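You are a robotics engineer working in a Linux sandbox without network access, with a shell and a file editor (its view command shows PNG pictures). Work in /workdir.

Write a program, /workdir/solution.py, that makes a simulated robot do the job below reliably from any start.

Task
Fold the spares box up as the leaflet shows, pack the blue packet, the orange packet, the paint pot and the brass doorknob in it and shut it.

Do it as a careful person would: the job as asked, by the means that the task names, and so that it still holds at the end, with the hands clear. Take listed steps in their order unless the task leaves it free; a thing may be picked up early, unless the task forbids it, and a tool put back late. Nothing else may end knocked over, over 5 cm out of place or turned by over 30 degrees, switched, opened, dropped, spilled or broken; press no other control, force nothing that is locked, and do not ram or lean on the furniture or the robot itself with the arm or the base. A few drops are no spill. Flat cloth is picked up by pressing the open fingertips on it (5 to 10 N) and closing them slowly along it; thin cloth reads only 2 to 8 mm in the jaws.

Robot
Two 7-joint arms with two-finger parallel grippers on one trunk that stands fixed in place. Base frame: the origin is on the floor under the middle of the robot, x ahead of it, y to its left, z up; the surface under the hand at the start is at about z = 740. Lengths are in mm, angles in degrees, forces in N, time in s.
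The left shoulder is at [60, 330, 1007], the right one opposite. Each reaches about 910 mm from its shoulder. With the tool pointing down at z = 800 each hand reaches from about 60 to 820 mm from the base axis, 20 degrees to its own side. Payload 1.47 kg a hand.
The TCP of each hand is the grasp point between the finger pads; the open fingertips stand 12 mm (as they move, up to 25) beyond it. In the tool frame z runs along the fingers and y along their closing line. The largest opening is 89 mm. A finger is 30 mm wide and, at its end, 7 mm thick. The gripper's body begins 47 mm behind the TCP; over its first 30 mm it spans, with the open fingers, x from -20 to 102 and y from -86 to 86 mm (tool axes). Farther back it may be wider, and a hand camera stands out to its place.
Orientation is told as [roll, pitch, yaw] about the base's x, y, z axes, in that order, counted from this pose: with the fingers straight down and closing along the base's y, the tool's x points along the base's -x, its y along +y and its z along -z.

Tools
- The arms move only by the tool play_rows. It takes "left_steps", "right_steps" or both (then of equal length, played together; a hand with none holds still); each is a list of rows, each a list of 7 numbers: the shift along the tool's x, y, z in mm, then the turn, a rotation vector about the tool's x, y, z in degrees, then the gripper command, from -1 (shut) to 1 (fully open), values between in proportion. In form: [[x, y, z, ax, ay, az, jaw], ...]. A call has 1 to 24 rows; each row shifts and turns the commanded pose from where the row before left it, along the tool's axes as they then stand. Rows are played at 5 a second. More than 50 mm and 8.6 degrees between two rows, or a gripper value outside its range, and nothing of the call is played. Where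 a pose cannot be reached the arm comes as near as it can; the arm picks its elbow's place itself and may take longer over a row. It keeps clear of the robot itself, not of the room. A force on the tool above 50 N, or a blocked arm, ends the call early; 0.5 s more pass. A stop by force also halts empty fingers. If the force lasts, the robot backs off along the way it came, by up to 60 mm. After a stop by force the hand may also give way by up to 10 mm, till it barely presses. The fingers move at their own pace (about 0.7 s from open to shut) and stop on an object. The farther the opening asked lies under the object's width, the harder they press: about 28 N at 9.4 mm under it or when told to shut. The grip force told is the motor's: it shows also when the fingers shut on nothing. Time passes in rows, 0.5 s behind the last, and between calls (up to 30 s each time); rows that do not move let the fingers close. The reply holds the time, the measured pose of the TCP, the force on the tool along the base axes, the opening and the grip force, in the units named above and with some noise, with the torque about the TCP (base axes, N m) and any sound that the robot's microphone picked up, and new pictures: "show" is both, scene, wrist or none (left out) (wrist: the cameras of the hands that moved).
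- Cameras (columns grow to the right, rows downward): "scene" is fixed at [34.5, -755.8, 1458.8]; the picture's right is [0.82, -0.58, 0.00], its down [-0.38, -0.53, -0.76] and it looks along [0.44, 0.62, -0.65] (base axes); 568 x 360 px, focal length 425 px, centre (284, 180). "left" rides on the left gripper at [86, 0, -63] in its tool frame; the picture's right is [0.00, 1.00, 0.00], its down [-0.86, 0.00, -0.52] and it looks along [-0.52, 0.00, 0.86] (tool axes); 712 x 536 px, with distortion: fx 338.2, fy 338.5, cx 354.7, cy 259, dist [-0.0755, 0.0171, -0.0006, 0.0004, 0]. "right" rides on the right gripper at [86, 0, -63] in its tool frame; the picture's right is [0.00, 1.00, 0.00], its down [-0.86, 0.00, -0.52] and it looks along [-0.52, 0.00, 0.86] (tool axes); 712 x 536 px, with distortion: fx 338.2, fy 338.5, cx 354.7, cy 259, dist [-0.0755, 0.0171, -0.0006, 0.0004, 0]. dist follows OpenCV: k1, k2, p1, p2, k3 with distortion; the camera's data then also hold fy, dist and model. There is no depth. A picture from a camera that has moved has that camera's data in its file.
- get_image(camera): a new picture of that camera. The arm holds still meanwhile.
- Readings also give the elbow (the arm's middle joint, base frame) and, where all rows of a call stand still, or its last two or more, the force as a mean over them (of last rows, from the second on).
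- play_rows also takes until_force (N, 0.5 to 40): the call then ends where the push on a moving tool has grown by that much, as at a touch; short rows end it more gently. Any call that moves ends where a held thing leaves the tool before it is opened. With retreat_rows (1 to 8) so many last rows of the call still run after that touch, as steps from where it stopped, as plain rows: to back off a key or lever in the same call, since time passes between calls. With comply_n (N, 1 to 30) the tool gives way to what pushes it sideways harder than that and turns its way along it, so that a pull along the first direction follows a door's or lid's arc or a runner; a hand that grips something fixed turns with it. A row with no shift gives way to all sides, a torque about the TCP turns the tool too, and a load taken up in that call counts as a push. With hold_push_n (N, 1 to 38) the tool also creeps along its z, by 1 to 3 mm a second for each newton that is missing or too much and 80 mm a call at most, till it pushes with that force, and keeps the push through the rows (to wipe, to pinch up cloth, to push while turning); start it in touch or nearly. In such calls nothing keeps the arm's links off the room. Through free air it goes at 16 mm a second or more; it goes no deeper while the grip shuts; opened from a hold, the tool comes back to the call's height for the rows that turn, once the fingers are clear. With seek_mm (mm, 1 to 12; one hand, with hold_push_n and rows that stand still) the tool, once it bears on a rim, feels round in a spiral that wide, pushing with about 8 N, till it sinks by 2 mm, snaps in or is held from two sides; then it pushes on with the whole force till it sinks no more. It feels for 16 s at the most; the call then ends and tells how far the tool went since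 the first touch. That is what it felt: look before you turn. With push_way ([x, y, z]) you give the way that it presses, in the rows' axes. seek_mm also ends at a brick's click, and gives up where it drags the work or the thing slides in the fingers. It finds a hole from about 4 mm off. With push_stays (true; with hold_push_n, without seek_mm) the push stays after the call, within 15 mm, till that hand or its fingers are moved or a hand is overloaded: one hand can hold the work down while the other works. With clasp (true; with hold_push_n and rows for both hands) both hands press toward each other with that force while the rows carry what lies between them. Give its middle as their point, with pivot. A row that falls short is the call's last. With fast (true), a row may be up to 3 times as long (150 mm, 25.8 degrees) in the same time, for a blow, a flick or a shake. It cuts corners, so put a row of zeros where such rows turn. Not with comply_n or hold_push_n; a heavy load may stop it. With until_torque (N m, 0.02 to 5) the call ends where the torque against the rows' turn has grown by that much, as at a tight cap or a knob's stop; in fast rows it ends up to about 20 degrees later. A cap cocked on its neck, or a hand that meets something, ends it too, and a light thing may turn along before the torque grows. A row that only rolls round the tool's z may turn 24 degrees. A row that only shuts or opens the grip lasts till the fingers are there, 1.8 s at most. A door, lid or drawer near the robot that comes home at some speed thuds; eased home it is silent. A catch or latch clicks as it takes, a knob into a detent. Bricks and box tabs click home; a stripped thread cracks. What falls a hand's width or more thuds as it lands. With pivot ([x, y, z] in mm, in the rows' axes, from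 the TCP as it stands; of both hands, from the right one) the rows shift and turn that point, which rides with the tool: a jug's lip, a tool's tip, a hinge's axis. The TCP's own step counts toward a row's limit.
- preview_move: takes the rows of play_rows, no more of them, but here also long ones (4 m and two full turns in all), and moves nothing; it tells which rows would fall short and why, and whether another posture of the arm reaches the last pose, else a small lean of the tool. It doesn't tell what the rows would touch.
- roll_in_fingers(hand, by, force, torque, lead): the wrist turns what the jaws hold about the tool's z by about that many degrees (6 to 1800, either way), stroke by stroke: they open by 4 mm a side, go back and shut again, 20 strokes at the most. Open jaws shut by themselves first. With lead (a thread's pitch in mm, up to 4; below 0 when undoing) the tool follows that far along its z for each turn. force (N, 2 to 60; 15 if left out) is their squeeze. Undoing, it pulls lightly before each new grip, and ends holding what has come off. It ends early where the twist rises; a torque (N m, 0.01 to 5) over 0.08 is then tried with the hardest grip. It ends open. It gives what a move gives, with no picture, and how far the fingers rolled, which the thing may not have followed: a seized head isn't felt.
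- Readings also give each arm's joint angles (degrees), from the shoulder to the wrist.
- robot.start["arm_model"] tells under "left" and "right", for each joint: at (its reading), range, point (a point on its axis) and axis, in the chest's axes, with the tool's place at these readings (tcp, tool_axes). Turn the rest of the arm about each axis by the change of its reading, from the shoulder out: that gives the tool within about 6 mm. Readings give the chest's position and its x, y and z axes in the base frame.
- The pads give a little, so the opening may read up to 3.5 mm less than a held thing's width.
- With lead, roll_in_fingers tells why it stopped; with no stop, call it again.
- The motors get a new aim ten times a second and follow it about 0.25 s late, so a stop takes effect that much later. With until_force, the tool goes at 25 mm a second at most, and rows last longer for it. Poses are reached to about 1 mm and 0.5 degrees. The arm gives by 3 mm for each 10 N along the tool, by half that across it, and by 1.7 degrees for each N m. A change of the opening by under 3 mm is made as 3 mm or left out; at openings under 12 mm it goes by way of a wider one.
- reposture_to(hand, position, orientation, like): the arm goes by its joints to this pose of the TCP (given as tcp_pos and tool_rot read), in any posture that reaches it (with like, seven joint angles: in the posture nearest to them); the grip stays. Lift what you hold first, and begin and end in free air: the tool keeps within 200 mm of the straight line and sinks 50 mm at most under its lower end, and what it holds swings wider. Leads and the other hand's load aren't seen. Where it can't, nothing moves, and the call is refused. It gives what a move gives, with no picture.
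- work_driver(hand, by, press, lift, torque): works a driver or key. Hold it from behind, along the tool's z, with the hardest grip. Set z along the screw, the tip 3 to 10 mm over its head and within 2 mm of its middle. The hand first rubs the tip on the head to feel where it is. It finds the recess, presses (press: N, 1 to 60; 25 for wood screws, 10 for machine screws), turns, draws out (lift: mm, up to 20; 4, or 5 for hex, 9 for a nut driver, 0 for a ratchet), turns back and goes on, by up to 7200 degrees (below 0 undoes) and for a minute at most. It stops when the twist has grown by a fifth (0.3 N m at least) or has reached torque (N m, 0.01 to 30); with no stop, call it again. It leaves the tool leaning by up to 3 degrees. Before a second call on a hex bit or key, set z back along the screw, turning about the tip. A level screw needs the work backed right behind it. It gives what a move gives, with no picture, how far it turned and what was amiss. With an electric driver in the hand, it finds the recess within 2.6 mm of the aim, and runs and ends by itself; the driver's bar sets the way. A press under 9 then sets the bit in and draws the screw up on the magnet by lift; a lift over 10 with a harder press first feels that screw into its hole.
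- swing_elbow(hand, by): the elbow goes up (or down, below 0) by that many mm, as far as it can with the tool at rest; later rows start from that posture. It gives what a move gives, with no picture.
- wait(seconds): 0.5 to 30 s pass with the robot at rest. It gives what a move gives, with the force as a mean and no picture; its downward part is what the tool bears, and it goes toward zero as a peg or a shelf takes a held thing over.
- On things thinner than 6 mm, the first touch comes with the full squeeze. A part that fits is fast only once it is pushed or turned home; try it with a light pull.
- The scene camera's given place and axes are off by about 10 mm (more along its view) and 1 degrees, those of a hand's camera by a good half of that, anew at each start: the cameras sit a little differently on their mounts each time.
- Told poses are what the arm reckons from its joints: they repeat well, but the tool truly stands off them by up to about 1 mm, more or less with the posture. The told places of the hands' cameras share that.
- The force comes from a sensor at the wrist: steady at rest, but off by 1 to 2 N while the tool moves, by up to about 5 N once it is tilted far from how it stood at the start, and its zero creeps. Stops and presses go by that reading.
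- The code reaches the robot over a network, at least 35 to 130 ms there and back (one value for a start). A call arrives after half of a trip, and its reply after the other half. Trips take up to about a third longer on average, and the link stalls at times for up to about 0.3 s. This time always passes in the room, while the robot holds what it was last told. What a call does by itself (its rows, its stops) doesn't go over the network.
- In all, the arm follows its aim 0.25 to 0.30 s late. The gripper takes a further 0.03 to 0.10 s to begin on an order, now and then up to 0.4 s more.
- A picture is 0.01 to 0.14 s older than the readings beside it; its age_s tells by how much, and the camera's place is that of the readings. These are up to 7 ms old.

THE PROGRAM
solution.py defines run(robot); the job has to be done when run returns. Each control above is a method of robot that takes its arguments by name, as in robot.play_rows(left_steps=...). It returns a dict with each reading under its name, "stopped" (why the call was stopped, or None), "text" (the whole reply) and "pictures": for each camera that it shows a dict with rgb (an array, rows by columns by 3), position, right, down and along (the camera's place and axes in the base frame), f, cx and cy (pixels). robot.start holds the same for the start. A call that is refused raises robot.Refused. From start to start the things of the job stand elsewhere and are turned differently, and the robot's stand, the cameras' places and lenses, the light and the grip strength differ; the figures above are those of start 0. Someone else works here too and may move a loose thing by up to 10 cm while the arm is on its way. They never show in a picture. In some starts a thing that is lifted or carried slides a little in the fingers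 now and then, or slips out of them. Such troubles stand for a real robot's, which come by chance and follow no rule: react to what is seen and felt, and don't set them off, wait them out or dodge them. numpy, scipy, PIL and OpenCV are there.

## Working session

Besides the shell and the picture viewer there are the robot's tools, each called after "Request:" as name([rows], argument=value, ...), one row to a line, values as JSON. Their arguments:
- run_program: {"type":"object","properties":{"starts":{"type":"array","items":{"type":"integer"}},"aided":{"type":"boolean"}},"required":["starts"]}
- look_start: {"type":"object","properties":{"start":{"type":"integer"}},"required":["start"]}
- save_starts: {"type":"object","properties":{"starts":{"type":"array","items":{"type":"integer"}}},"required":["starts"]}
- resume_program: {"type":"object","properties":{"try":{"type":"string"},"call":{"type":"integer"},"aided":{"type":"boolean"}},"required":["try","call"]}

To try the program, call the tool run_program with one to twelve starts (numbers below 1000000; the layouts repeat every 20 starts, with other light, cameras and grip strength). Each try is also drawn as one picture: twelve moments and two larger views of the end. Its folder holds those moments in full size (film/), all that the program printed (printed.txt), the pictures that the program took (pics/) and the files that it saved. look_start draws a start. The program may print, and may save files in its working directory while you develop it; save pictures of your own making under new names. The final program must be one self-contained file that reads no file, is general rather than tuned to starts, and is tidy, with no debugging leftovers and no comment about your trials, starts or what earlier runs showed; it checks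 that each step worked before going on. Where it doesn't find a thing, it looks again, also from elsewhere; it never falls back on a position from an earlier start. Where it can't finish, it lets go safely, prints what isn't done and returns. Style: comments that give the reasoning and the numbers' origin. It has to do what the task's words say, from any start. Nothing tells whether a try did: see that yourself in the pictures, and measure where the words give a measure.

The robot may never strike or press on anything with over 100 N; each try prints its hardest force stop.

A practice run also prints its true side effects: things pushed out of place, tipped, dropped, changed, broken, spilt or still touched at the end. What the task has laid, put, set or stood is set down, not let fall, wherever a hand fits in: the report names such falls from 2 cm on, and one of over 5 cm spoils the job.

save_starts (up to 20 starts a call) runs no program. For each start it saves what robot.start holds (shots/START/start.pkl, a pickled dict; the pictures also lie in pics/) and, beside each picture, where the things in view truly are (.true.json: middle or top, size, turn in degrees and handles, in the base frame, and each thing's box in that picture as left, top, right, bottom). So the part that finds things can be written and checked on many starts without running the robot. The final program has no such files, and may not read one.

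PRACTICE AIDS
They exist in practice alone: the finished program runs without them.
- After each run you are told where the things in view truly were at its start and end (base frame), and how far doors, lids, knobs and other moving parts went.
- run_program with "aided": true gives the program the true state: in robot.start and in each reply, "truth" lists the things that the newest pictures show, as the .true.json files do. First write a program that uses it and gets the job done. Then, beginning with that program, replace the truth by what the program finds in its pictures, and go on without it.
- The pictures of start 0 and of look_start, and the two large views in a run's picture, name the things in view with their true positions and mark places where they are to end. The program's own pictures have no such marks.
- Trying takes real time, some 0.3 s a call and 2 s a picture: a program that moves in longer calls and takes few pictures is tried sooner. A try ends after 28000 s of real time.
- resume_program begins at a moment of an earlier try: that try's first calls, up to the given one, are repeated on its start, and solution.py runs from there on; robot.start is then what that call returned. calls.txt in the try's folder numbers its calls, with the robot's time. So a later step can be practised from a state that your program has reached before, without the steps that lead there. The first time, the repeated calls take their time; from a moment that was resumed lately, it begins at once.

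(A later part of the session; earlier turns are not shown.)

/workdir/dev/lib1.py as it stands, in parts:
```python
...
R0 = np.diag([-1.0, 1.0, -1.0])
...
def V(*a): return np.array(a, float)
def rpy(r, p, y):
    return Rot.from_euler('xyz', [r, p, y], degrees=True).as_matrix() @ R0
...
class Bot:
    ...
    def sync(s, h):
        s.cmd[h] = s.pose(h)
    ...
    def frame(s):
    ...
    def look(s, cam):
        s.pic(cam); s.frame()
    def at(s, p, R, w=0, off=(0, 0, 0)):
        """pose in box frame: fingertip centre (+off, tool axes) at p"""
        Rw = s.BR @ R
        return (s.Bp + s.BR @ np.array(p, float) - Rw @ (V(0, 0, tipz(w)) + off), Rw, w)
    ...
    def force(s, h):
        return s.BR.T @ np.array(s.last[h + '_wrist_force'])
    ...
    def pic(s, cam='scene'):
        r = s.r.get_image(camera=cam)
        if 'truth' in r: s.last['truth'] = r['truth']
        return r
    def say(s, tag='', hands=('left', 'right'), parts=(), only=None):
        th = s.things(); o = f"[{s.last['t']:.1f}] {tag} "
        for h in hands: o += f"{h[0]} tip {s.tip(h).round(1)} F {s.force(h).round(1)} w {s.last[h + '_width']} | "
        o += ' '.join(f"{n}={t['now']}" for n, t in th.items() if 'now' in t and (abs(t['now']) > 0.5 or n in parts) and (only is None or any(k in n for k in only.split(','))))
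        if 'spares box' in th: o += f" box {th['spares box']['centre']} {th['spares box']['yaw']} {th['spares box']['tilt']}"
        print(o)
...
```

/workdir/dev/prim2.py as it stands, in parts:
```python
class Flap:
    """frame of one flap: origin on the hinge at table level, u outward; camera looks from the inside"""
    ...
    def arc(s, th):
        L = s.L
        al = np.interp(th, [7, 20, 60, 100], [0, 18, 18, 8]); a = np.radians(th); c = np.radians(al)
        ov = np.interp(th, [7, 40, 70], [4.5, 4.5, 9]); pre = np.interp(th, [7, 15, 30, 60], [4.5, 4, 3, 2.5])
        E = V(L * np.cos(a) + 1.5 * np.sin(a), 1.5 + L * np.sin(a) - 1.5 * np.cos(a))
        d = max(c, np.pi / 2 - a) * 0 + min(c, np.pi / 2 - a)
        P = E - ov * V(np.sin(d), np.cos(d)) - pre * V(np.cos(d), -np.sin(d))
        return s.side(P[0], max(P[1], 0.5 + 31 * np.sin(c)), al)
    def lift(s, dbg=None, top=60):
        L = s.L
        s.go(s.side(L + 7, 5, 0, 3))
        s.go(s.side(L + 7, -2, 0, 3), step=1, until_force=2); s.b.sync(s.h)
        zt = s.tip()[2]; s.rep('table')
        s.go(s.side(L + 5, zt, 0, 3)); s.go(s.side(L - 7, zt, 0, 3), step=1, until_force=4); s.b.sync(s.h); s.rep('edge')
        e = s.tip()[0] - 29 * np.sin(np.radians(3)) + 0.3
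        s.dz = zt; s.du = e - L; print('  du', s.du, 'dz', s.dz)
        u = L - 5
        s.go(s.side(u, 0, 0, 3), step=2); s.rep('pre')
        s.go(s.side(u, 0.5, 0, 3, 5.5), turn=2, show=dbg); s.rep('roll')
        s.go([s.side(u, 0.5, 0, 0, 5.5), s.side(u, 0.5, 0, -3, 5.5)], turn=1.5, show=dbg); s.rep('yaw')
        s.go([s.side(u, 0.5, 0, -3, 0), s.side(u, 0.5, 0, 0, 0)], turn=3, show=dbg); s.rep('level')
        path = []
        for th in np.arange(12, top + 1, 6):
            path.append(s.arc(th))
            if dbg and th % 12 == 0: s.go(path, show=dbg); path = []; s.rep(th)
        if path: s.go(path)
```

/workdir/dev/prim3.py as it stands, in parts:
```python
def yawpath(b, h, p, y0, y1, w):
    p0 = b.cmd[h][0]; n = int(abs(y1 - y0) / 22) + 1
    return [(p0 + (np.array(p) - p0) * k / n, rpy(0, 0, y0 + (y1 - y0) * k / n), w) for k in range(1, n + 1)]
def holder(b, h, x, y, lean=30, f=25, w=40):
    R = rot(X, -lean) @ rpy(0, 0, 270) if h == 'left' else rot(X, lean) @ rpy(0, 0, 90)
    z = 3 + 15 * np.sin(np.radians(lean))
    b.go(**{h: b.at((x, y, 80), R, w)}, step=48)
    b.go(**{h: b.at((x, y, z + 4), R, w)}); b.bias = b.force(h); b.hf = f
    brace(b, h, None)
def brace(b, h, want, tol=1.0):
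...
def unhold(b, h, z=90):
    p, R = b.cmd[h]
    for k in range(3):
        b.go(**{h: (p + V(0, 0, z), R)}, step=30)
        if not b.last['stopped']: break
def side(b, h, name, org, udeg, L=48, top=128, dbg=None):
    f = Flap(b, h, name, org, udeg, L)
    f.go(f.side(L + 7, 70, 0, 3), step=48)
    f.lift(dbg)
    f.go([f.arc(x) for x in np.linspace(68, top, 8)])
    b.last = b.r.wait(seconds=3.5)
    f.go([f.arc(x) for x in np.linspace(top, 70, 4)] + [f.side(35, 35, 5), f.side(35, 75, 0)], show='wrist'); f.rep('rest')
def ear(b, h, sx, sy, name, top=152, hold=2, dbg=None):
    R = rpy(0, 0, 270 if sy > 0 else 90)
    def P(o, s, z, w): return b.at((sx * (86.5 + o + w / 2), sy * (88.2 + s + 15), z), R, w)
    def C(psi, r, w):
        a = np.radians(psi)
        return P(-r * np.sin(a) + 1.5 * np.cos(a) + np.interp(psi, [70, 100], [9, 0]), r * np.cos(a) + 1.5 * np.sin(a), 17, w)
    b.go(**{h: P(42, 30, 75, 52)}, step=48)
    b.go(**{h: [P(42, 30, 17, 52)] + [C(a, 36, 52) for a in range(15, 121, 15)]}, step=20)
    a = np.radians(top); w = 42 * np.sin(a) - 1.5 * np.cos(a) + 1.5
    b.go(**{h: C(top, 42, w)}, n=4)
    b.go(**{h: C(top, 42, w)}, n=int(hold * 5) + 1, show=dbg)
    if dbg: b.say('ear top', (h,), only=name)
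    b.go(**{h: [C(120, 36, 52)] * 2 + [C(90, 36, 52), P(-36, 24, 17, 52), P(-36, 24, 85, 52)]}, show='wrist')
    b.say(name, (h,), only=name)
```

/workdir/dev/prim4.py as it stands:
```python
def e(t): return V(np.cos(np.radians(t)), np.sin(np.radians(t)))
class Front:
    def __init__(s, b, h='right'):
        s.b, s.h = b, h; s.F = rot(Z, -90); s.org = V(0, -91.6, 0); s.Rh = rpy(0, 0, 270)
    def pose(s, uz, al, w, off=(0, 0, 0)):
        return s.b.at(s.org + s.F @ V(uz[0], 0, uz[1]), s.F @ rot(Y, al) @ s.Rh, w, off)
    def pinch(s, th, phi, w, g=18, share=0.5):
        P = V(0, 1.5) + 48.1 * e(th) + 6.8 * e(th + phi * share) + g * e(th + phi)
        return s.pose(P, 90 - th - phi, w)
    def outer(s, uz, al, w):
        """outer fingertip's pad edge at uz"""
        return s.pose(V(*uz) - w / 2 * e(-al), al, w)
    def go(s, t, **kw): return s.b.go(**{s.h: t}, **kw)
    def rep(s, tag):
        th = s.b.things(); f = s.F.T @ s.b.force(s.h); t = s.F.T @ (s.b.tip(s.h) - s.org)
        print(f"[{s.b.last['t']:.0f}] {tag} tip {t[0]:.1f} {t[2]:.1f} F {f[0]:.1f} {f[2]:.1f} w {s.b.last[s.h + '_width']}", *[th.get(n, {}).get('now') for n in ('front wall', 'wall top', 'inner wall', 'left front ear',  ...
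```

Request:
resume_program(try="runs/017_start4", call=95, aided=true)

```text
start 4: the program ran to its end; ended at 187 s after 21 calls; force stops 0; side effects: spares box is still touched; picture: runs/018_start4/film.png
truly, at the start (base frame, mm): spares box middle [361.0, 74.0, 741.0], turned 3.0 degrees; blue packet middle [402.0, -390.0, 751.0], turned 38.0 degrees; spares box inside top [361.0, 76.0, 743.0], turned 3.0 degrees; orange packet middle [581.0, -309.0, 752.0], turned 142.0 degrees; paint pot middle [476.0, -292.0, 758.0], turned -107.0 degrees; brass doorknob middle [450.0, -218.0, 755.0], turned 112.0 degrees; spares box right front ear middle [477.0, -38.0, 741.0], turned to -0.0 degrees (shut 90.0, open 0.0); spares box right side middle [472.0, 79.0, 741.0], turned to 0.0 degrees (shut 90.0, open 0.0); spares box front wall middle [366.0, -42.0, 741.0], turned to -0.0 degrees (shut 90.0, open 0.0); spares box wall top middle [368.0, -69.0, 741.0], turned to -0.0 degrees (shut 90.0, open 0.0); spares box inner wall middle [369.0, -96.0, 741.0], turned to 0.0 degrees (shut 90.0, open 0.0); spares box right back ear middle [466.0, 194.0, 741.0], turned to 0.0 degrees (shut 90.0, open 0.0); spares box left front ear middle [256.0, -48.0, 741.0], turned to -0.0 degrees (shut 90.0, open 0.0); spares box back wall middle [356.0, 190.0, 741.0], turned to -0.0 degrees (shut 90.0, open 0.0); spares box left side middle [251.0, 69.0, 741.0], turned to 0.0 degrees (shut 90.0, open 0.0); spares box left back ear middle [246.0, 184.0, 741.0], turned to 0.0 degrees (shut 90.0, open 0.0)
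truly, at the end (base frame, mm): spares box middle [364.0, 73.0, 741.0], turned 2.0 degrees; blue packet middle [402.0, -390.0, 751.0], turned 38.0 degrees; spares box inside top [364.0, 75.0, 743.0], turned 2.0 degrees; orange packet middle [581.0, -309.0, 752.0], turned 142.0 degrees; brass doorknob middle [450.0, -218.0, 755.0], turned 112.0 degrees; spares box back wall middle [359.0, 189.0, 741.0], turned to 0.0 degrees (shut 90.0, open 0.0); spares box inner wall middle [369.0, -64.0, 796.0], turned to 52.9 degrees (shut 90.0, open 0.0); spares box right back ear middle [429.0, 166.0, 773.0], turned to 84.6 degrees (shut 90.0, open 0.0); spares box left back ear middle [291.0, 166.0, 772.0], turned to 73.0 degrees (shut 90.0, open 0.0); spares box wall top middle [369.0, -61.0, 771.0], turned to 1.1 degrees (shut 90.0, open 0.0); spares box front wall middle [368.0, -38.0, 755.0], turned to 34.3 degrees (shut 90.0, open 0.0); spares box left side middle [270.0, 70.0, 765.0], turned to 73.0 degrees (shut 90.0, open 0.0); spares box right side middle [458.0, 77.0, 764.0], turned to 71.6 degrees (shut 90.0, open 0.0); spares box right front ear middle [433.0, -14.0, 773.0], turned to 86.9 degrees (shut 90.0, open 0.0); spares box left front ear middle [302.0, -20.0, 773.0], turned to 85.5 degrees (shut 90.0, open 0.0); spares box lid middle [355.0, 299.0, 741.0], turned to -0.0 degrees (shut 90.0, open 0.0)
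truly, parts that move: spares box right front ear turns from 90 (shut) to 0 (open) degrees: -0 at the start, -0 to 86.9 on the way, 86.9 at the end; spares box right side turns from 90 (shut) to 0 (open) degrees: 0 at the start, 0 to 71.6 on the way, 71.6 at the end; spares box front wall turns from 90 (shut) to 0 (open) degrees: -0 at the start, -0 to 76.1 on the way, 34.3 at the end; spares box wall top turns from 90 (shut) to 0 (open) degrees: -0 at the start, -0 to 13.3 on the way, 1.1 at the end; spares box inner wall turns from 90 (shut) to 0 (open) degrees: 0 at the start, 0 to 102.4 on the way, 52.9 at the end; spares box right back ear turns from 90 (shut) to 0 (open) degrees: 0 at the start, 0 to 84.6 on the way, 84.6 at the end; spares box left front ear turns from 90 (shut) to 0 (open) degrees: -0 at the start, -0 to 85.5 on the way, 85.5 at the end; spares box back wall turns from 90 (shut) to 0 (open) degrees: -0 at the start, -0 to -0 on the way, 0 at the end
frame [363.4  73.4 740. ] 2.25
[165] at tip 57.7 44.9 F 0.1 -2.8 w 30.0 35.8 1.4 1.4 85.5 86.9 73.0 71.6 [363.0, 73.0, 741.0]
[167] grip tip 57.7 45.0 F -0.2 -2.9 w 2.9 36.5 1.3 1.2 85.5 86.9 73.0 71.6 [363.0, 73.0, 741.0]
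[168] (30, 15) tip 58.9 43.0 F -0.4 -1.1 w 2.9 32.3 5.5 6.6 85.5 86.9 73.0 71.6 [363.0, 73.0, 741.0]
[169] (24, 30) tip 59.4 40.8 F 0.2 1.4 w 2.9 26.6 12.1 14.0 85.5 86.9 73.0 71.6 [363.0, 73.0, 741.0]
[170] (18, 45) tip 59.2 37.7 F 2.7 3.6 w 2.9 21.6 13.3 27.0 85.5 86.9 73.0 71.6 [363.0, 73.0, 741.0]
[172] (12, 60) tip 58.5 34.7 F 2.3 3.4 w 2.9 16.5 13.3 41.2 85.5 86.9 73.0 71.6 [364.0, 73.0, 741.0]
[173] (10, 75) tip 54.9 34.5 F 4.6 4.3 w 2.9 15.4 13.3 55.8 85.5 86.9 73.0 71.6 [364.0, 73.0, 741.0]
[174] (8, 90) tip 51.3 32.4 F 5.9 5.0 w 3.2 13.4 13.0 71.5 85.5 86.9 73.0 71.6 [364.0, 73.0, 741.0]
[176] (8, 105) tip 46.9 31.2 F 6.7 4.9 w 2.9 13.2 12.0 88.2 85.5 86.9 73.0 71.6 [364.0, 73.0, 741.0]
[177] (8, 118) tip 43.1 30.0 F 7.5 5.3 w 2.9 14.0 11.4 101.2 85.5 86.9 73.0 71.6 [364.0, 73.0, 741.0]
[183] back tip 45.0 50.5 F 3.0 1.4 w 2.9 35.4 1.2 53.5 85.5 86.9 73.0 71.6 [364.0, 73.0, 741.0]
[186] free tip 44.5 101.8 F 0.2 -0.3 w 50.1 34.3 1.1 52.9 85.5 86.9 73.0 71.6 [364.0, 73.0, 741.0]
[186.4] end l tip [ 0.4 55.2  9.8] F [-1.3  1.4 23.9] w 40.8 | r tip [   0.  -136.1  101.8] F [ 0.3 -0.2 -0.3] w 50.1 | inner wall=52.9 right back ear=84.6 left back ear=73.0 wall top=1.1 front wall=34.3 left side=73.0 right side=71.6 right front ear=86.9 left front ear=85.5 box [364.0, 73.0, 741.0] 2.0 0
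```

```bash
cd /workdir; cat runs/018_start4/calls.txt | tail -n +95 | tr '\n' ';' | sed 's/ s play_rows//g'; ls runs/018_start4/pics | grep png | tr '\n' ' '
```

```text
95 160.1;96 160.2 s get_image;97 161.1;98 162.6;99 165.0;100 166.7;101 167.7;102 169.0;103 170.2;104 171.5;105 173.0;106 174.4;107 175.9;108 177.4;109 177.5 s get_image;110 177.6 s get_image;111 181.2 s wait;112 183.3;113 185.3;114 186.4;115 186.5 s get_image;116 186.6 s get_image;122_right.png 124_right.png 127_right.png 128_right.png 129_right.png 130_right.png 132_right.png 133_right.png 134_right.png 135_right.png 136_right.png 137_right.png 138_left.png 139_scene.png 141_right.png 143_right.png 144_left.png 145_scene.png 
```

```bash
cd /workdir; cat >> dev/prim4.py <<'EOF'
    def face(s, th, phi, r=32, a=5):
        H2 = V(0, 1.5) + 48.1 * e(th) + 6.8 * e(th + a)
        return H2 + r * e(th + phi) + 1.5 * e(th + phi - 90)
    def inner(s, uz, al, w):
        return s.pose(V(*uz) + w / 2 * e(-al), al, w)
    def both(s, th, phi, ro, a=5):
        I = s.face(th, phi, 32, a); O = V(0, 1.5) + ro * e(th) + 1.5 * e(th - 90); d = O - I
        return s.inner(I, -np.degrees(np.arctan2(d[1], d[0])), np.linalg.norm(d))
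EOF
cat dev/lib1.py dev/prim2.py dev/prim3.py dev/prim4.py > solution.py; cat >> solution.py <<'EOF'
def run(robot):
    b = Bot(robot); b.w = {'left': 40, 'right': 50}; b.look('right')
    f = Front(b)
    f.go([f.inner((75, 115), 20, 42), f.inner((70, 80), 40, 42), f.inner((58, 66), 42, 42)], show='wrist'); f.rep('at')
    for th, phi in ((38, 56), (50, 65), (62, 76), (72, 85)):
        f.go(f.inner(f.face(th, phi), 42, 42), step=8, show='wrist'); f.rep((th, phi))
    for th, phi, ro, a in ((80, 90, 38, 8), (86, 100, 35, 10), (87, 120, 31, 12), (87, 140, 28, 15), (88, 155, 25, 25), (89, 168, 22, 45)):
        f.go(f.both(th, phi, ro, a), n=3, show='wrist'); f.rep((th, phi))
    b.pic('left')
    f.go(f.pose((-3.4, 20), 0, 0), n=4, show='wrist'); f.rep('squeeze')
    b.pic('left')
    for z in (17, 14, 11):
        f.go(f.pose((-3.4, z), 0, 0), n=2, show='wrist'); f.rep(z)
    f.go(f.pose((-3.4, 11), 0, 40), n=3); f.go(f.pose((-3.4, 90), 0, 40), show='wrist'); f.rep('free')
    b.pic('left'); b.pic('scene'); b.say('end')
EOF
```

```text
(no output)
```

Request:
resume_program(try="runs/018_start4", call=114, aided=true)

```text
start 4: the program ran to its end; ended at 210 s after 22 calls; force stops 6, the hardest at 73 N; side effects: spares box is still touched; picture: runs/019_start4/film.png
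truly, at the start (base frame, mm): spares box middle [361.0, 74.0, 741.0], turned 3.0 degrees; blue packet middle [402.0, -390.0, 751.0], turned 38.0 degrees; spares box inside top [361.0, 76.0, 743.0], turned 3.0 degrees; orange packet middle [581.0, -309.0, 752.0], turned 142.0 degrees; paint pot middle [476.0, -292.0, 758.0], turned -107.0 degrees; brass doorknob middle [450.0, -218.0, 755.0], turned 112.0 degrees; spares box right front ear middle [477.0, -38.0, 741.0], turned to -0.0 degrees (shut 90.0, open 0.0); spares box right side middle [472.0, 79.0, 741.0], turned to 0.0 degrees (shut 90.0, open 0.0); spares box front wall middle [366.0, -42.0, 741.0], turned to -0.0 degrees (shut 90.0, open 0.0); spares box wall top middle [368.0, -69.0, 741.0], turned to -0.0 degrees (shut 90.0, open 0.0); spares box inner wall middle [369.0, -96.0, 741.0], turned to 0.0 degrees (shut 90.0, open 0.0); spares box right back ear middle [466.0, 194.0, 741.0], turned to 0.0 degrees (shut 90.0, open 0.0); spares box left front ear middle [256.0, -48.0, 741.0], turned to -0.0 degrees (shut 90.0, open 0.0); spares box back wall middle [356.0, 190.0, 741.0], turned to -0.0 degrees (shut 90.0, open 0.0); spares box left side middle [251.0, 69.0, 741.0], turned to 0.0 degrees (shut 90.0, open 0.0); spares box left back ear middle [246.0, 184.0, 741.0], turned to 0.0 degrees (shut 90.0, open 0.0)
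truly, at the end (base frame, mm): spares box middle [363.0, 64.0, 741.0], turned 1.0 degrees; blue packet middle [402.0, -390.0, 751.0], turned 38.0 degrees; spares box inside top [363.0, 66.0, 743.0], turned 1.0 degrees; orange packet middle [581.0, -309.0, 752.0], turned 142.0 degrees; spares box back wall middle [361.0, 180.0, 741.0], turned to -0.0 degrees (shut 90.0, open 0.0); spares box inner wall middle [366.0, -52.0, 807.0], turned to 57.5 degrees (shut 90.0, open 0.0); spares box right back ear middle [430.0, 156.0, 773.0], turned to 84.5 degrees (shut 90.0, open 0.0); spares box left back ear middle [293.0, 159.0, 772.0], turned to 72.7 degrees (shut 90.0, open 0.0); spares box wall top middle [366.0, -59.0, 783.0], turned to 1.5 degrees (shut 90.0, open 0.0); spares box front wall middle [365.0, -42.0, 761.0], turned to 52.9 degrees (shut 90.0, open 0.0); spares box right front ear middle [432.0, -25.0, 773.0], turned to 86.9 degrees (shut 90.0, open 0.0); spares box left front ear middle [300.0, -28.0, 773.0], turned to 85.5 degrees (shut 90.0, open 0.0); spares box left side middle [270.0, 62.0, 765.0], turned to 73.2 degrees (shut 90.0, open 0.0); spares box right side middle [458.0, 66.0, 764.0], turned to 71.6 degrees (shut 90.0, open 0.0); spares box lid middle [359.0, 290.0, 741.0], turned to 0.0 degrees (shut 90.0, open 0.0); spares box left lid wing middle [258.0, 291.0, 742.0], turned to 0.0 degrees (shut 90.0, open 0.0)
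truly, parts that move: spares box right front ear turns from 90 (shut) to 0 (open) degrees: -0 at the start, -0 to 120 on the way, 86.9 at the end; spares box right side turns from 90 (shut) to 0 (open) degrees: 0 at the start, 0 to 79.7 on the way, 71.6 at the end; spares box front wall turns from 90 (shut) to 0 (open) degrees: -0 at the start, -0 to 94.8 on the way, 52.9 at the end; spares box wall top turns from 90 (shut) to 0 (open) degrees: -0 at the start, -0 to 13.3 on the way, 1.5 at the end; spares box inner wall turns from 90 (shut) to 0 (open) degrees: 0 at the start, 0 to 102.4 on the way, 57.5 at the end; spares box right back ear turns from 90 (shut) to 0 (open) degrees: 0 at the start, 0 to 84.6 on the way, 84.5 at the end; spares box left front ear turns from 90 (shut) to 0 (open) degrees: -0 at the start, -0 to 116.2 on the way, 85.5 at the end; spares box back wall turns from 90 (shut) to 0 (open) degrees: -0 at the start, -0 to -0 on the way, -0 at the end
120.0 78.5 78.4 [364.0, 73.0, 741.0]
  !! ['stops so far: 1, the hardest at 53 N', 'stopped in row 3 (right hand): the force on the tool passed its limit at 53 N (the readings are from after the stop); the commanded pose is now the measured one']
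[201] (88, 155) tip -16.4 55.2 F 6.4 8.3 w 18.9 94.8 8.0 77.9 114.4 115.0 77.7 77.7 [364.0, 76.0, 741.0]
  !! ['stops so far: 2, the hardest at 63 N', 'stopped in row 3 (right hand): the force on the tool passed its limit at 63 N (the readings are from after the stop); the commanded pose is now the measured one']
[202] (89, 168) tip -18.2 57.9 F 3.6 5.9 w 13.3 93.8 6.1 75.9 105.8 108.6 76.6 76.1 [365.0, 78.0, 741.0]
  !! ['stops so far: 3, the hardest at 68 N', 'stopped in row 4 (right hand): the force on the tool passed its limit at 68 N (the readings are from after the stop); the commanded pose is now the measured one']
[204] squeeze tip -21.6 58.7 F 0.6 2.2 w 0.0 93.0 5.5 76.7 102.8 105.6 76.8 76.2 [365.0, 78.0, 741.0]
  !! ['stops so far: 4, the hardest at 72 N', 'stopped in row 2 (right hand): the force on the tool passed its limit at 72 N (the readings are from after the stop); the commanded pose is now the measured one']
[205] 17 tip -23.8 58.5 F 0.7 4.8 w 0.0 92.6 5.3 78.2 101.4 104.3 77.0 76.6 [365.0, 79.0, 741.0]
  !! ['stops so far: 5, the hardest at 73 N', 'stopped in row 2 (right hand): the force on the tool passed its limit at 73 N (the readings are from after the stop); the commanded pose is now the measured one']
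[206] 14 tip -24.9 58.4 F 1.0 4.0 w 0.0 92.3 5.2 79.1 100.0 103.1 77.3 76.9 [366.0, 80.0, 741.0]
  !! ['stops so far: 6, the hardest at 73 N', 'stopped in row 2 (right hand): the force on the tool passed its limit at 67 N (the readings are from after the stop); the commanded pose is now the measured one']
[207] 11 tip -26.6 57.9 F 1.8 4.4 w 0.0 92.0 5.9 80.9 98.5 101.7 77.8 77.6 [366.0, 81.0, 741.0]
  !! ['stops so far: 6, the hardest at 73 N']
  !! ['stops so far: 6, the hardest at 73 N', 'stopped in row 2 (right hand): the held thing left the tool; the commanded pose is now the measured one']
[209] free tip -2.3 86.2 F 0.4 -0.7 w 42.0 52.9 1.5 57.5 85.6 86.9 73.2 71.7 [363.0, 64.0, 741.0]
[209.4] end l tip [ 1.2 57.  10.8] F [-0.2  0.  -0.4] w 39.3 | r tip [ -0.6 -89.3  86.2] F [-0.  -0.4 -0.7] w 42.0 | inner wall=57.5 right back ear=84.5 left back ear=72.7 wall top=1.5 front wall=52.9 right front ear=86.9 left front ear=85.5 left side=73.2 right side=71.6 box [363.0, 64.0, 741.0] 1.0 0
```

```bash
cd /workdir; cat runs/019_start4/calls.txt | tail -n +114 | tr '\n' ';' | sed 's/ s play_rows//g'; ls runs/019_start4/pics | grep png | tr '\n' ' '
```

```text
114 186.4;115 186.5 s get_image;116 188.6;117 189.7;118 190.9;119 192.2;120 193.2;121 194.5;122 195.8;123 197.9;124 199.1;125 200.6;126 201.9;127 202.1 s get_image;128 203.5;129 203.7 s get_image;130 204.8;131 206.0;132 207.1;133 208.4;134 209.4;135 209.5 s get_image;136 209.6 s get_image;146_right.png 147_right.png 148_right.png 149_right.png 150_right.png 151_right.png 152_right.png 153_right.png 154_right.png 156_right.png 157_right.png 158_right.png 159_right.png 160_left.png 161_right.png 162_left.png 163_right.png 164_right.png 165_right.png 168_right.png 169_left.png 170_scene.png 
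```

```bash
cd /workdir; head -14 runs/019_start4/printed.txt | cut -c1-160; python3 -c "
import cv2, numpy as np
a=[cv2.imread('runs/019_start4/pics/%s.png'%n) for n in ('152_right','154_right','156_right','160_left')]
cv2.imwrite('a.png',np.vstack([np.hstack(a[:2]),np.hstack(a[2:])]))
"
```

```text
frame [363.6  73.2 740. ] 2.09
[189] at tip 73.5 52.1 F -0.4 -2.1 w 42.0 34.3 1.1 52.9 85.5 86.9 73.0 71.6 [364.0, 73.0, 741.0]
[190] (38, 56) tip 58.4 53.7 F 0.6 -1.8 w 42.0 37.3 1.4 61.3 85.5 86.9 73.0 71.6 [364.0, 73.0, 741.0]
[191] (50, 65) tip 38.9 59.7 F 0.6 -1.9 w 42.0 49.4 2.4 66.0 85.5 86.9 73.0 71.6 [364.0, 73.0, 741.0]
[192] (62, 76) tip 18.9 58.8 F 1.4 -1.7 w 41.6 60.6 3.9 73.1 85.5 86.9 73.0 71.6 [364.0, 73.0, 741.0]
[193] (72, 85) tip 3.7 54.5 F 1.2 -1.4 w 42.0 68.9 5.3 80.6 85.5 86.9 73.0 71.6 [364.0, 73.0, 741.0]
[194] (80, 90) tip -5.8 51.8 F 3.2 0.8 w 40.0 77.0 5.3 83.5 91.5 94.5 73.0 71.7 [364.0, 73.0, 741.0]
[196] (86, 100) tip -14.4 49.6 F 0.2 7.2 w 38.4 88.2 4.9 82.5 107.2 110.5 74.9 74.1 [364.0, 73.0, 741.0]
  !! ['stopped in row 3 (right hand): the held thing left the tool; the commanded pose is now the measured one']
[198] (87, 120) tip -16.2 50.2 F 1.8 1.8 w 32.8 94.2 6.4 80.7 114.7 118.4 77.8 77.4 [364.0, 73.0, 741.0]
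[199] (87, 140) tip -16.6 51.5 F 4.8 40.3 w 27.9 94.6 9.5 79.1 116.2 120.0 78.5 78.4 [364.0, 73.0, 741.0]
  !! ['stops so far: 1, the hardest at 53 N', 'stopped in row 3 (right hand): the force on the tool passed its limit at 53 N (the readings are from after the st
[201] (88, 155) tip -16.4 55.2 F 6.4 8.3 w 18.9 94.8 8.0 77.9 114.4 115.0 77.7 77.7 [364.0, 76.0, 741.0]
  !! ['stops so far: 2, the hardest at 63 N', 'stopped in row 3 (right hand): the force on the tool passed its limit at 63 N (the readings are from after the st
```

View /workdir/a.png

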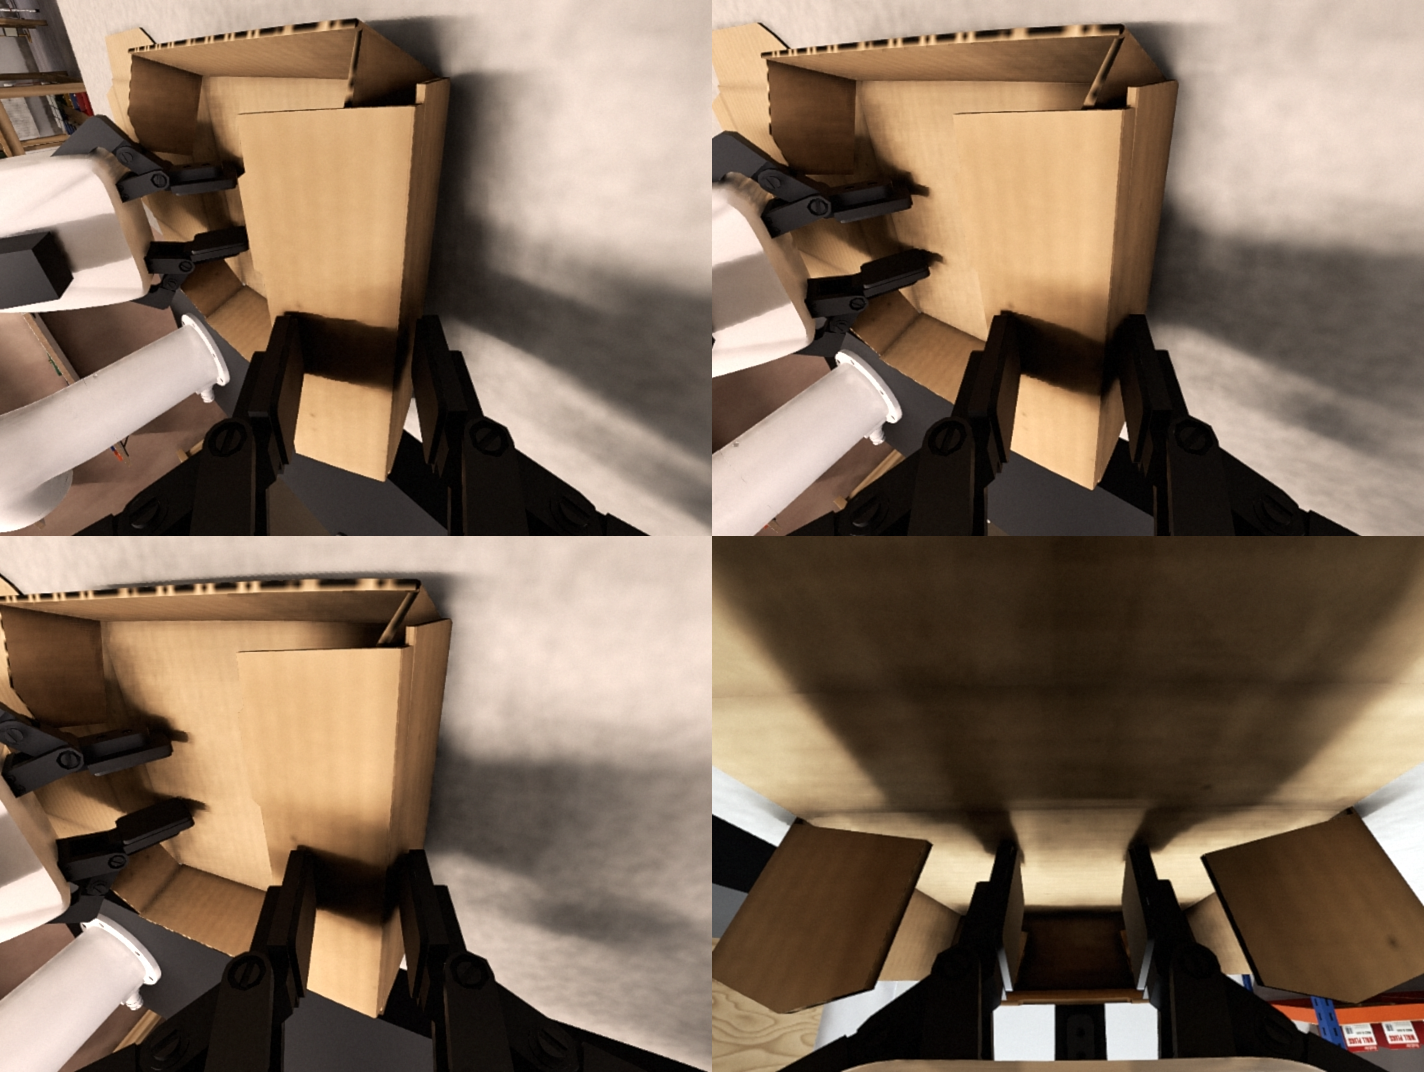

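```bash
cd /workdir; cut -c1-200 runs/012_start4/printed.txt; tail -16 runs/012_start4/solution.py; echo; cut -c1-200 runs/013_start4/printed.txt; ls runs/012_start4/pics | grep png | tr '\n' ' '
```

```text
  rest [34.9  0.4 34.7] [ 0.5 -0.1 -0.4] [-4.2  0.4 19.9] 67.8
  later [34.9  0.4 34.7] [ 0.5 -0.1 -0.4] [-4.2  0.4 19.9] 67.7
  push 132 [-25.8  -0.   30.8] [3.7 0.4 0.5] [-3.4  0.6 18.9] 132.7
     rest [26.5  0.  32. ] [-0.4 -0.4 -1.3] [-3.5  0.3 18.8] 71.0
  push 145 [-28.2   0.4  28.3] [ 6.2 -0.4  6.2] [-4.3  0.8 19.2] 137.9
     rest [27.5  0.5 32. ] [ 0.3 -0.2 -1. ] [-4.3  0.7 19. ] 75.1
  push 155 [-30.1   0.8  25.5] [ 7.1 -2.4 13.6] [-4.   0.7 19. ] 141.9
  !! ['stopped in row 5 (right hand): the held thing left the tool; the commanded pose is now the measured one']
     rest [ 1.6  0.2 39.2] [ 1.  -0.7 -1.1] [-4.6  1.4 19.9] 89.8
  push 170 [-33.5   1.4  20.4] [ 4.2 -5.5 21. ] [-4.  1. 19.] 151.3
  !! ['stopped in row 5 (right hand): the held thing left the tool; the commanded pose is now the measured one']
     rest [-1.4 -0.4 39. ] [ 0.7 -0.7 -0.9] [-3.5  0.9 19.1] 94.4
  later [-1.4 -0.4 39. ] [ 0.7 -0.7 -0.9] [-3.5  0.9 19.1] 94.5
[88.6]  l tip [-13.9  27.5  10.2] F [-3.5  0.9 19.1] w 40.4 | r tip [ 99.9 -15.5  36.3] F [ 0.7 -0.7 -0.9] w 49.7 | right side=94.5 right front ear=-31.9 right back ear=-31.9 box [362.0, 72.0, 741.0] 
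        s.go([s.side(u, 0.5, 0, 0, 5.5), s.side(u, 0.5, 0, -3, 5.5)], turn=1.5, show=dbg); s.rep('yaw')
        s.go([s.side(u, 0.5, 0, -3, 0), s.side(u, 0.5, 0, 0, 0)], turn=3, show=dbg); s.rep('level')
        path = []
        for th in np.arange(12, top + 1, 6):
            path.append(s.arc(th))
            if dbg and th % 12 == 0: s.go(path, show=dbg); path = []; s.rep(th)
        if path: s.go(path)
def run(robot):
    b = Bot(robot); b.Bp = V(361.6, 73, 740); b.BR = rot(Z, 2.2)
    f = Flap(b, 'right', 'right side', (86.5, -15), 0, 48)
    f.go(f.side(35, 35, 10), show='wrist'); f.rep('rest')
    robot.wait(seconds=10); b.pic('right'); f.rep('later')
    for t in (132, 145, 155, 170):
        f.go([f.arc(x) for x in np.linspace(70, t, 8)], show='wrist'); f.rep(f'push {t}')
        f.go([f.arc(x) for x in np.linspace(t, 50, 6)], show='wrist'); f.rep('   rest')
    robot.wait(seconds=20); b.pic('right'); f.rep('later'); b.pic(); b.say()

     rest [35.1  0.5 35.1] [-0.1  0.  -0.7] [-3.9  0.4 19.2] 67.7
     rest [35.   0.3 35.2] [-0.3  0.2 -1.1] [-3.8  0.3 18.6] 70.3
     rest [34.4  0.  34.4] [-0.2 -0.4 -1.2] [-3.8  0.3 18.2] 72.0
     rest [34.7  0.7 34.8] [-0.1 -0.3 -0.6] [-4.3  0.8 19.4] 73.1
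  held 5 [-25.   -0.1  32. ] [3.  0.4 0.4] [-3.9  0.6 19.1] 130.8
0.0
     rest [34.6  0.8 35.5] [-0.  -0.3 -1. ] [-3.8  0.6 18.8] 76.8
  held 20 [-24.7   0.4  32.2] [2.9 0.3 0.7] [-3.6  0.2 18.7] 130.2
0.0
     rest [34.4  0.  34.9] [-0.2 -0.3 -0.5] [-3.2 -0.9 18.5] 76.8
  later [34.4  0.  34.9] [-0.2 -0.3 -0.5] [-3.2 -0.9 18.5] 76.8
041_scene.png 042_right.png 045_right.png 046_right.png 047_right.png 048_right.png 050_right.png 051_right.png 052_right.png 054_right.png 055_right.png 058_right.png 059_scene.png 
```

```bash
cd /workdir; python3 - <<'EOF'
s=open('dev/prim3.py').read()
a=s.index('def side('); c=s.index('def ear(')
s=s[:a]+'''def side(b, h, name, org, udeg, L=48, top=162, dbg=None):
    f = Flap(b, h, name, org, udeg, L)
    f.go(f.side(L + 7, 70, 0, 3), step=48)
    f.lift(dbg)
    f.go([f.arc(x) for x in np.linspace(68, top, 11)])
    f.go(f.arc(top), n=21, show='wrist'); f.rep('top'); b.say('', (), only='ear')
    for k in range(3):
        f.go([f.arc(x) for x in np.linspace(top - 15 if k == 0 else 120, 80, 4)] + [f.side(25, 40, 5), f.side(25, 75, 0)], show='wrist')
        if not b.last['stopped']: break
    f.rep('rest'); b.say('', (), only='ear')
'''+s[c:]
s=s.replace("def ear(b, h, sx, sy, name, top=152, hold=2, dbg=None):","def ear(b, h, sx, sy, name, top=140, hold=0, dbg=None):")
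s=s.replace("P(42, 30, 75, 52)","P(45, 28, 75, 52)").replace("P(42, 30, 17, 52)","P(45, 28, 17, 52)")
open('dev/prim3.py','w').write(s)
s=open('dev/prim2.py').read()
s=s.replace("s.go(s.side(L + 7, -2, 0, 3), step=1, until_force=2); s.b.sync(s.h)","s.go(s.side(L + 7, -1.5, 0, 3), step=1, until_force=2.5); s.b.sync(s.h)")
s=s.replace("""        u = L - 5
        s.go(s.side(u, 0, 0, 3), step=2); s.rep('pre')
""","""        u = L - 3.5
        s.go(s.side(u, 0, 0, 3), step=2)
        fu = (s.F.T @ s.b.force(s.h))[0]
        if fu < s.N - 1:
            u -= min(3.5, (s.N - fu) / 1.5); s.go(s.side(u, 0, 0, 3), step=2)
        s.rep(f'pre {L - u:.1f}')
""").replace("    W = 50\n","    W = 50; N = 7.5\n").replace("; s.rep('table')","").replace("; s.rep('edge')","").replace("print('  du', s.du, 'dz', s.dz)","print('  du %.1f dz %.1f' % (s.du, s.dz))").replace("; s.rep('roll')","").replace("; s.rep('yaw')","")
open('dev/prim2.py','w').write(s)
EOF
cat >> dev/prim4.py <<'EOF'
def tray(b):
    b.go(left=(V(480, 250, 950), rpy(0, 0, 0), 50), right=yawpath(b, 'right', (380, b.Bp[1] - 220, 950), 0, 90, 40), turn=8)
    holder(b, 'right', 0, -40); brace(b, 'right', (4, 0))
    side(b, 'left', 'right side', (86.5, 20), 0); b.frame()
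    b.go(left=yawpath(b, 'left', b.at((0, 140, 90), R0)[0], 0, 90, 50), turn=8)
    b.go(left=yawpath(b, 'left', b.at((-140, 60, 90), R0)[0], 90, 180, 50), turn=8)
    brace(b, 'right', (-4, 0)); b.look('left')
    side(b, 'left', 'left side', (-86.5, 20), 180); b.frame()
    b.go(left=yawpath(b, 'left', b.at((-140, 130, 90), R0)[0], 180, 270, 50), turn=8)
    ear(b, 'left', -1, 1, 'left back ear', 150, 1, dbg='wrist')
    ear(b, 'left', 1, 1, 'right back ear', 150, 1, dbg='wrist')
    unhold(b, 'right')
    b.go(right=b.at((0, -150, 90), rpy(0, 0, 90), 52))
    holder(b, 'left', 0, 55); b.look('left')
    ear(b, 'right', -1, -1, 'left front ear', dbg='wrist')
    ear(b, 'right', 1, -1, 'right front ear', dbg='wrist')
    b.go(right=b.at((0, -215, 90), rpy(0, 0, 90), 30))
    b.go(right=[b.at((0, -215, 90), rpy(0, 0, a), 30) for a in (180, 270)]); b.look('right')
    f = Flap(b, 'right', 'front wall', (0, -91.6), -90, 100.4); f.W = 30; f.N = 5
    f.go(f.side(107, 70, 0, 3), step=48)
    f.lift(None, 84)
    f.go([f.arc(x) for x in np.linspace(84, 40, 4)] + [f.side(110, 60, 0), f.side(110, 120, 0)], show='wrist'); b.say('rest', (), only='wall')
    f = Front(b)
    b.go(right=b.at((0, -220, 120), rpy(0, 0, 270), 40)); b.go(right=b.at((0, -220, 120), rpy(0, 0, 180), 40))
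    f.go([f.pinch(36, 3, 30, 75), f.pinch(36, 3, 30)])
    f.go(f.pinch(36, 3, 0), n=3)
    f.go([f.pinch(th, phi, 0, share=0.12) for th, phi in ((24, 30), (12, 60), (8, 90), (8, 118))], turn=6)
    f.go(f.pinch(8, 118, 0, share=0.12), n=14, show='wrist'); f.rep('bent')
    f.go([f.pinch(15, 90, 0, share=0.1), f.pinch(32, 58, 0, share=0.03)], turn=8)
    f.go(f.pinch(32, 58, 44, share=0.03), n=3); f.go(f.pinch(32, 58, 44, 70), show='wrist'); f.rep('free')
def roll(b):
    f = Front(b)
    f.go([f.inner((75, 115), 20, 44), f.inner((70, 80), 40, 44), f.inner((58, 66), 45, 44)])
    f.go(f.inner(f.face(50, 65), 50, 44), step=8)
    for th, phi, ro, a in ((66, 76, 42, 4), (78, 64, 42, 3), (86, 58, 42, 3), (86, 78, 40, 5), (86, 98, 36, 8), (86, 120, 31, 12), (87, 140, 28, 15), (88, 155, 25, 25), (89, 168, 22, 45)):
        f.go(f.both(th, phi, ro, a), n=3, show='wrist', until_force=20); f.rep((th, phi))
        if b.last['stopped'] and 'force' in b.last['stopped']: return
    f.go(f.pose((-3.4, 20), 0, 0), n=4, show='wrist'); f.rep('squeeze')
    f.go(f.pose((-3.4, 10), 0, 0), n=5, show='wrist', until_force=25); f.rep('down')
    f.go(f.pose((-3.4, 14), 0, 40), n=3); f.go(f.pose((-3.4, 90), 0, 40), show='wrist'); f.rep('free')
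EOF
cat dev/lib1.py dev/prim2.py dev/prim3.py dev/prim4.py > solution.py; cat >> solution.py <<'EOF'
def run(robot):
    b = Bot(robot); b.last['truth'] = robot.start['truth']; b.frame()
    tray(b); roll(b)
    b.pic('scene')
EOF
```

```text
(no output)
```

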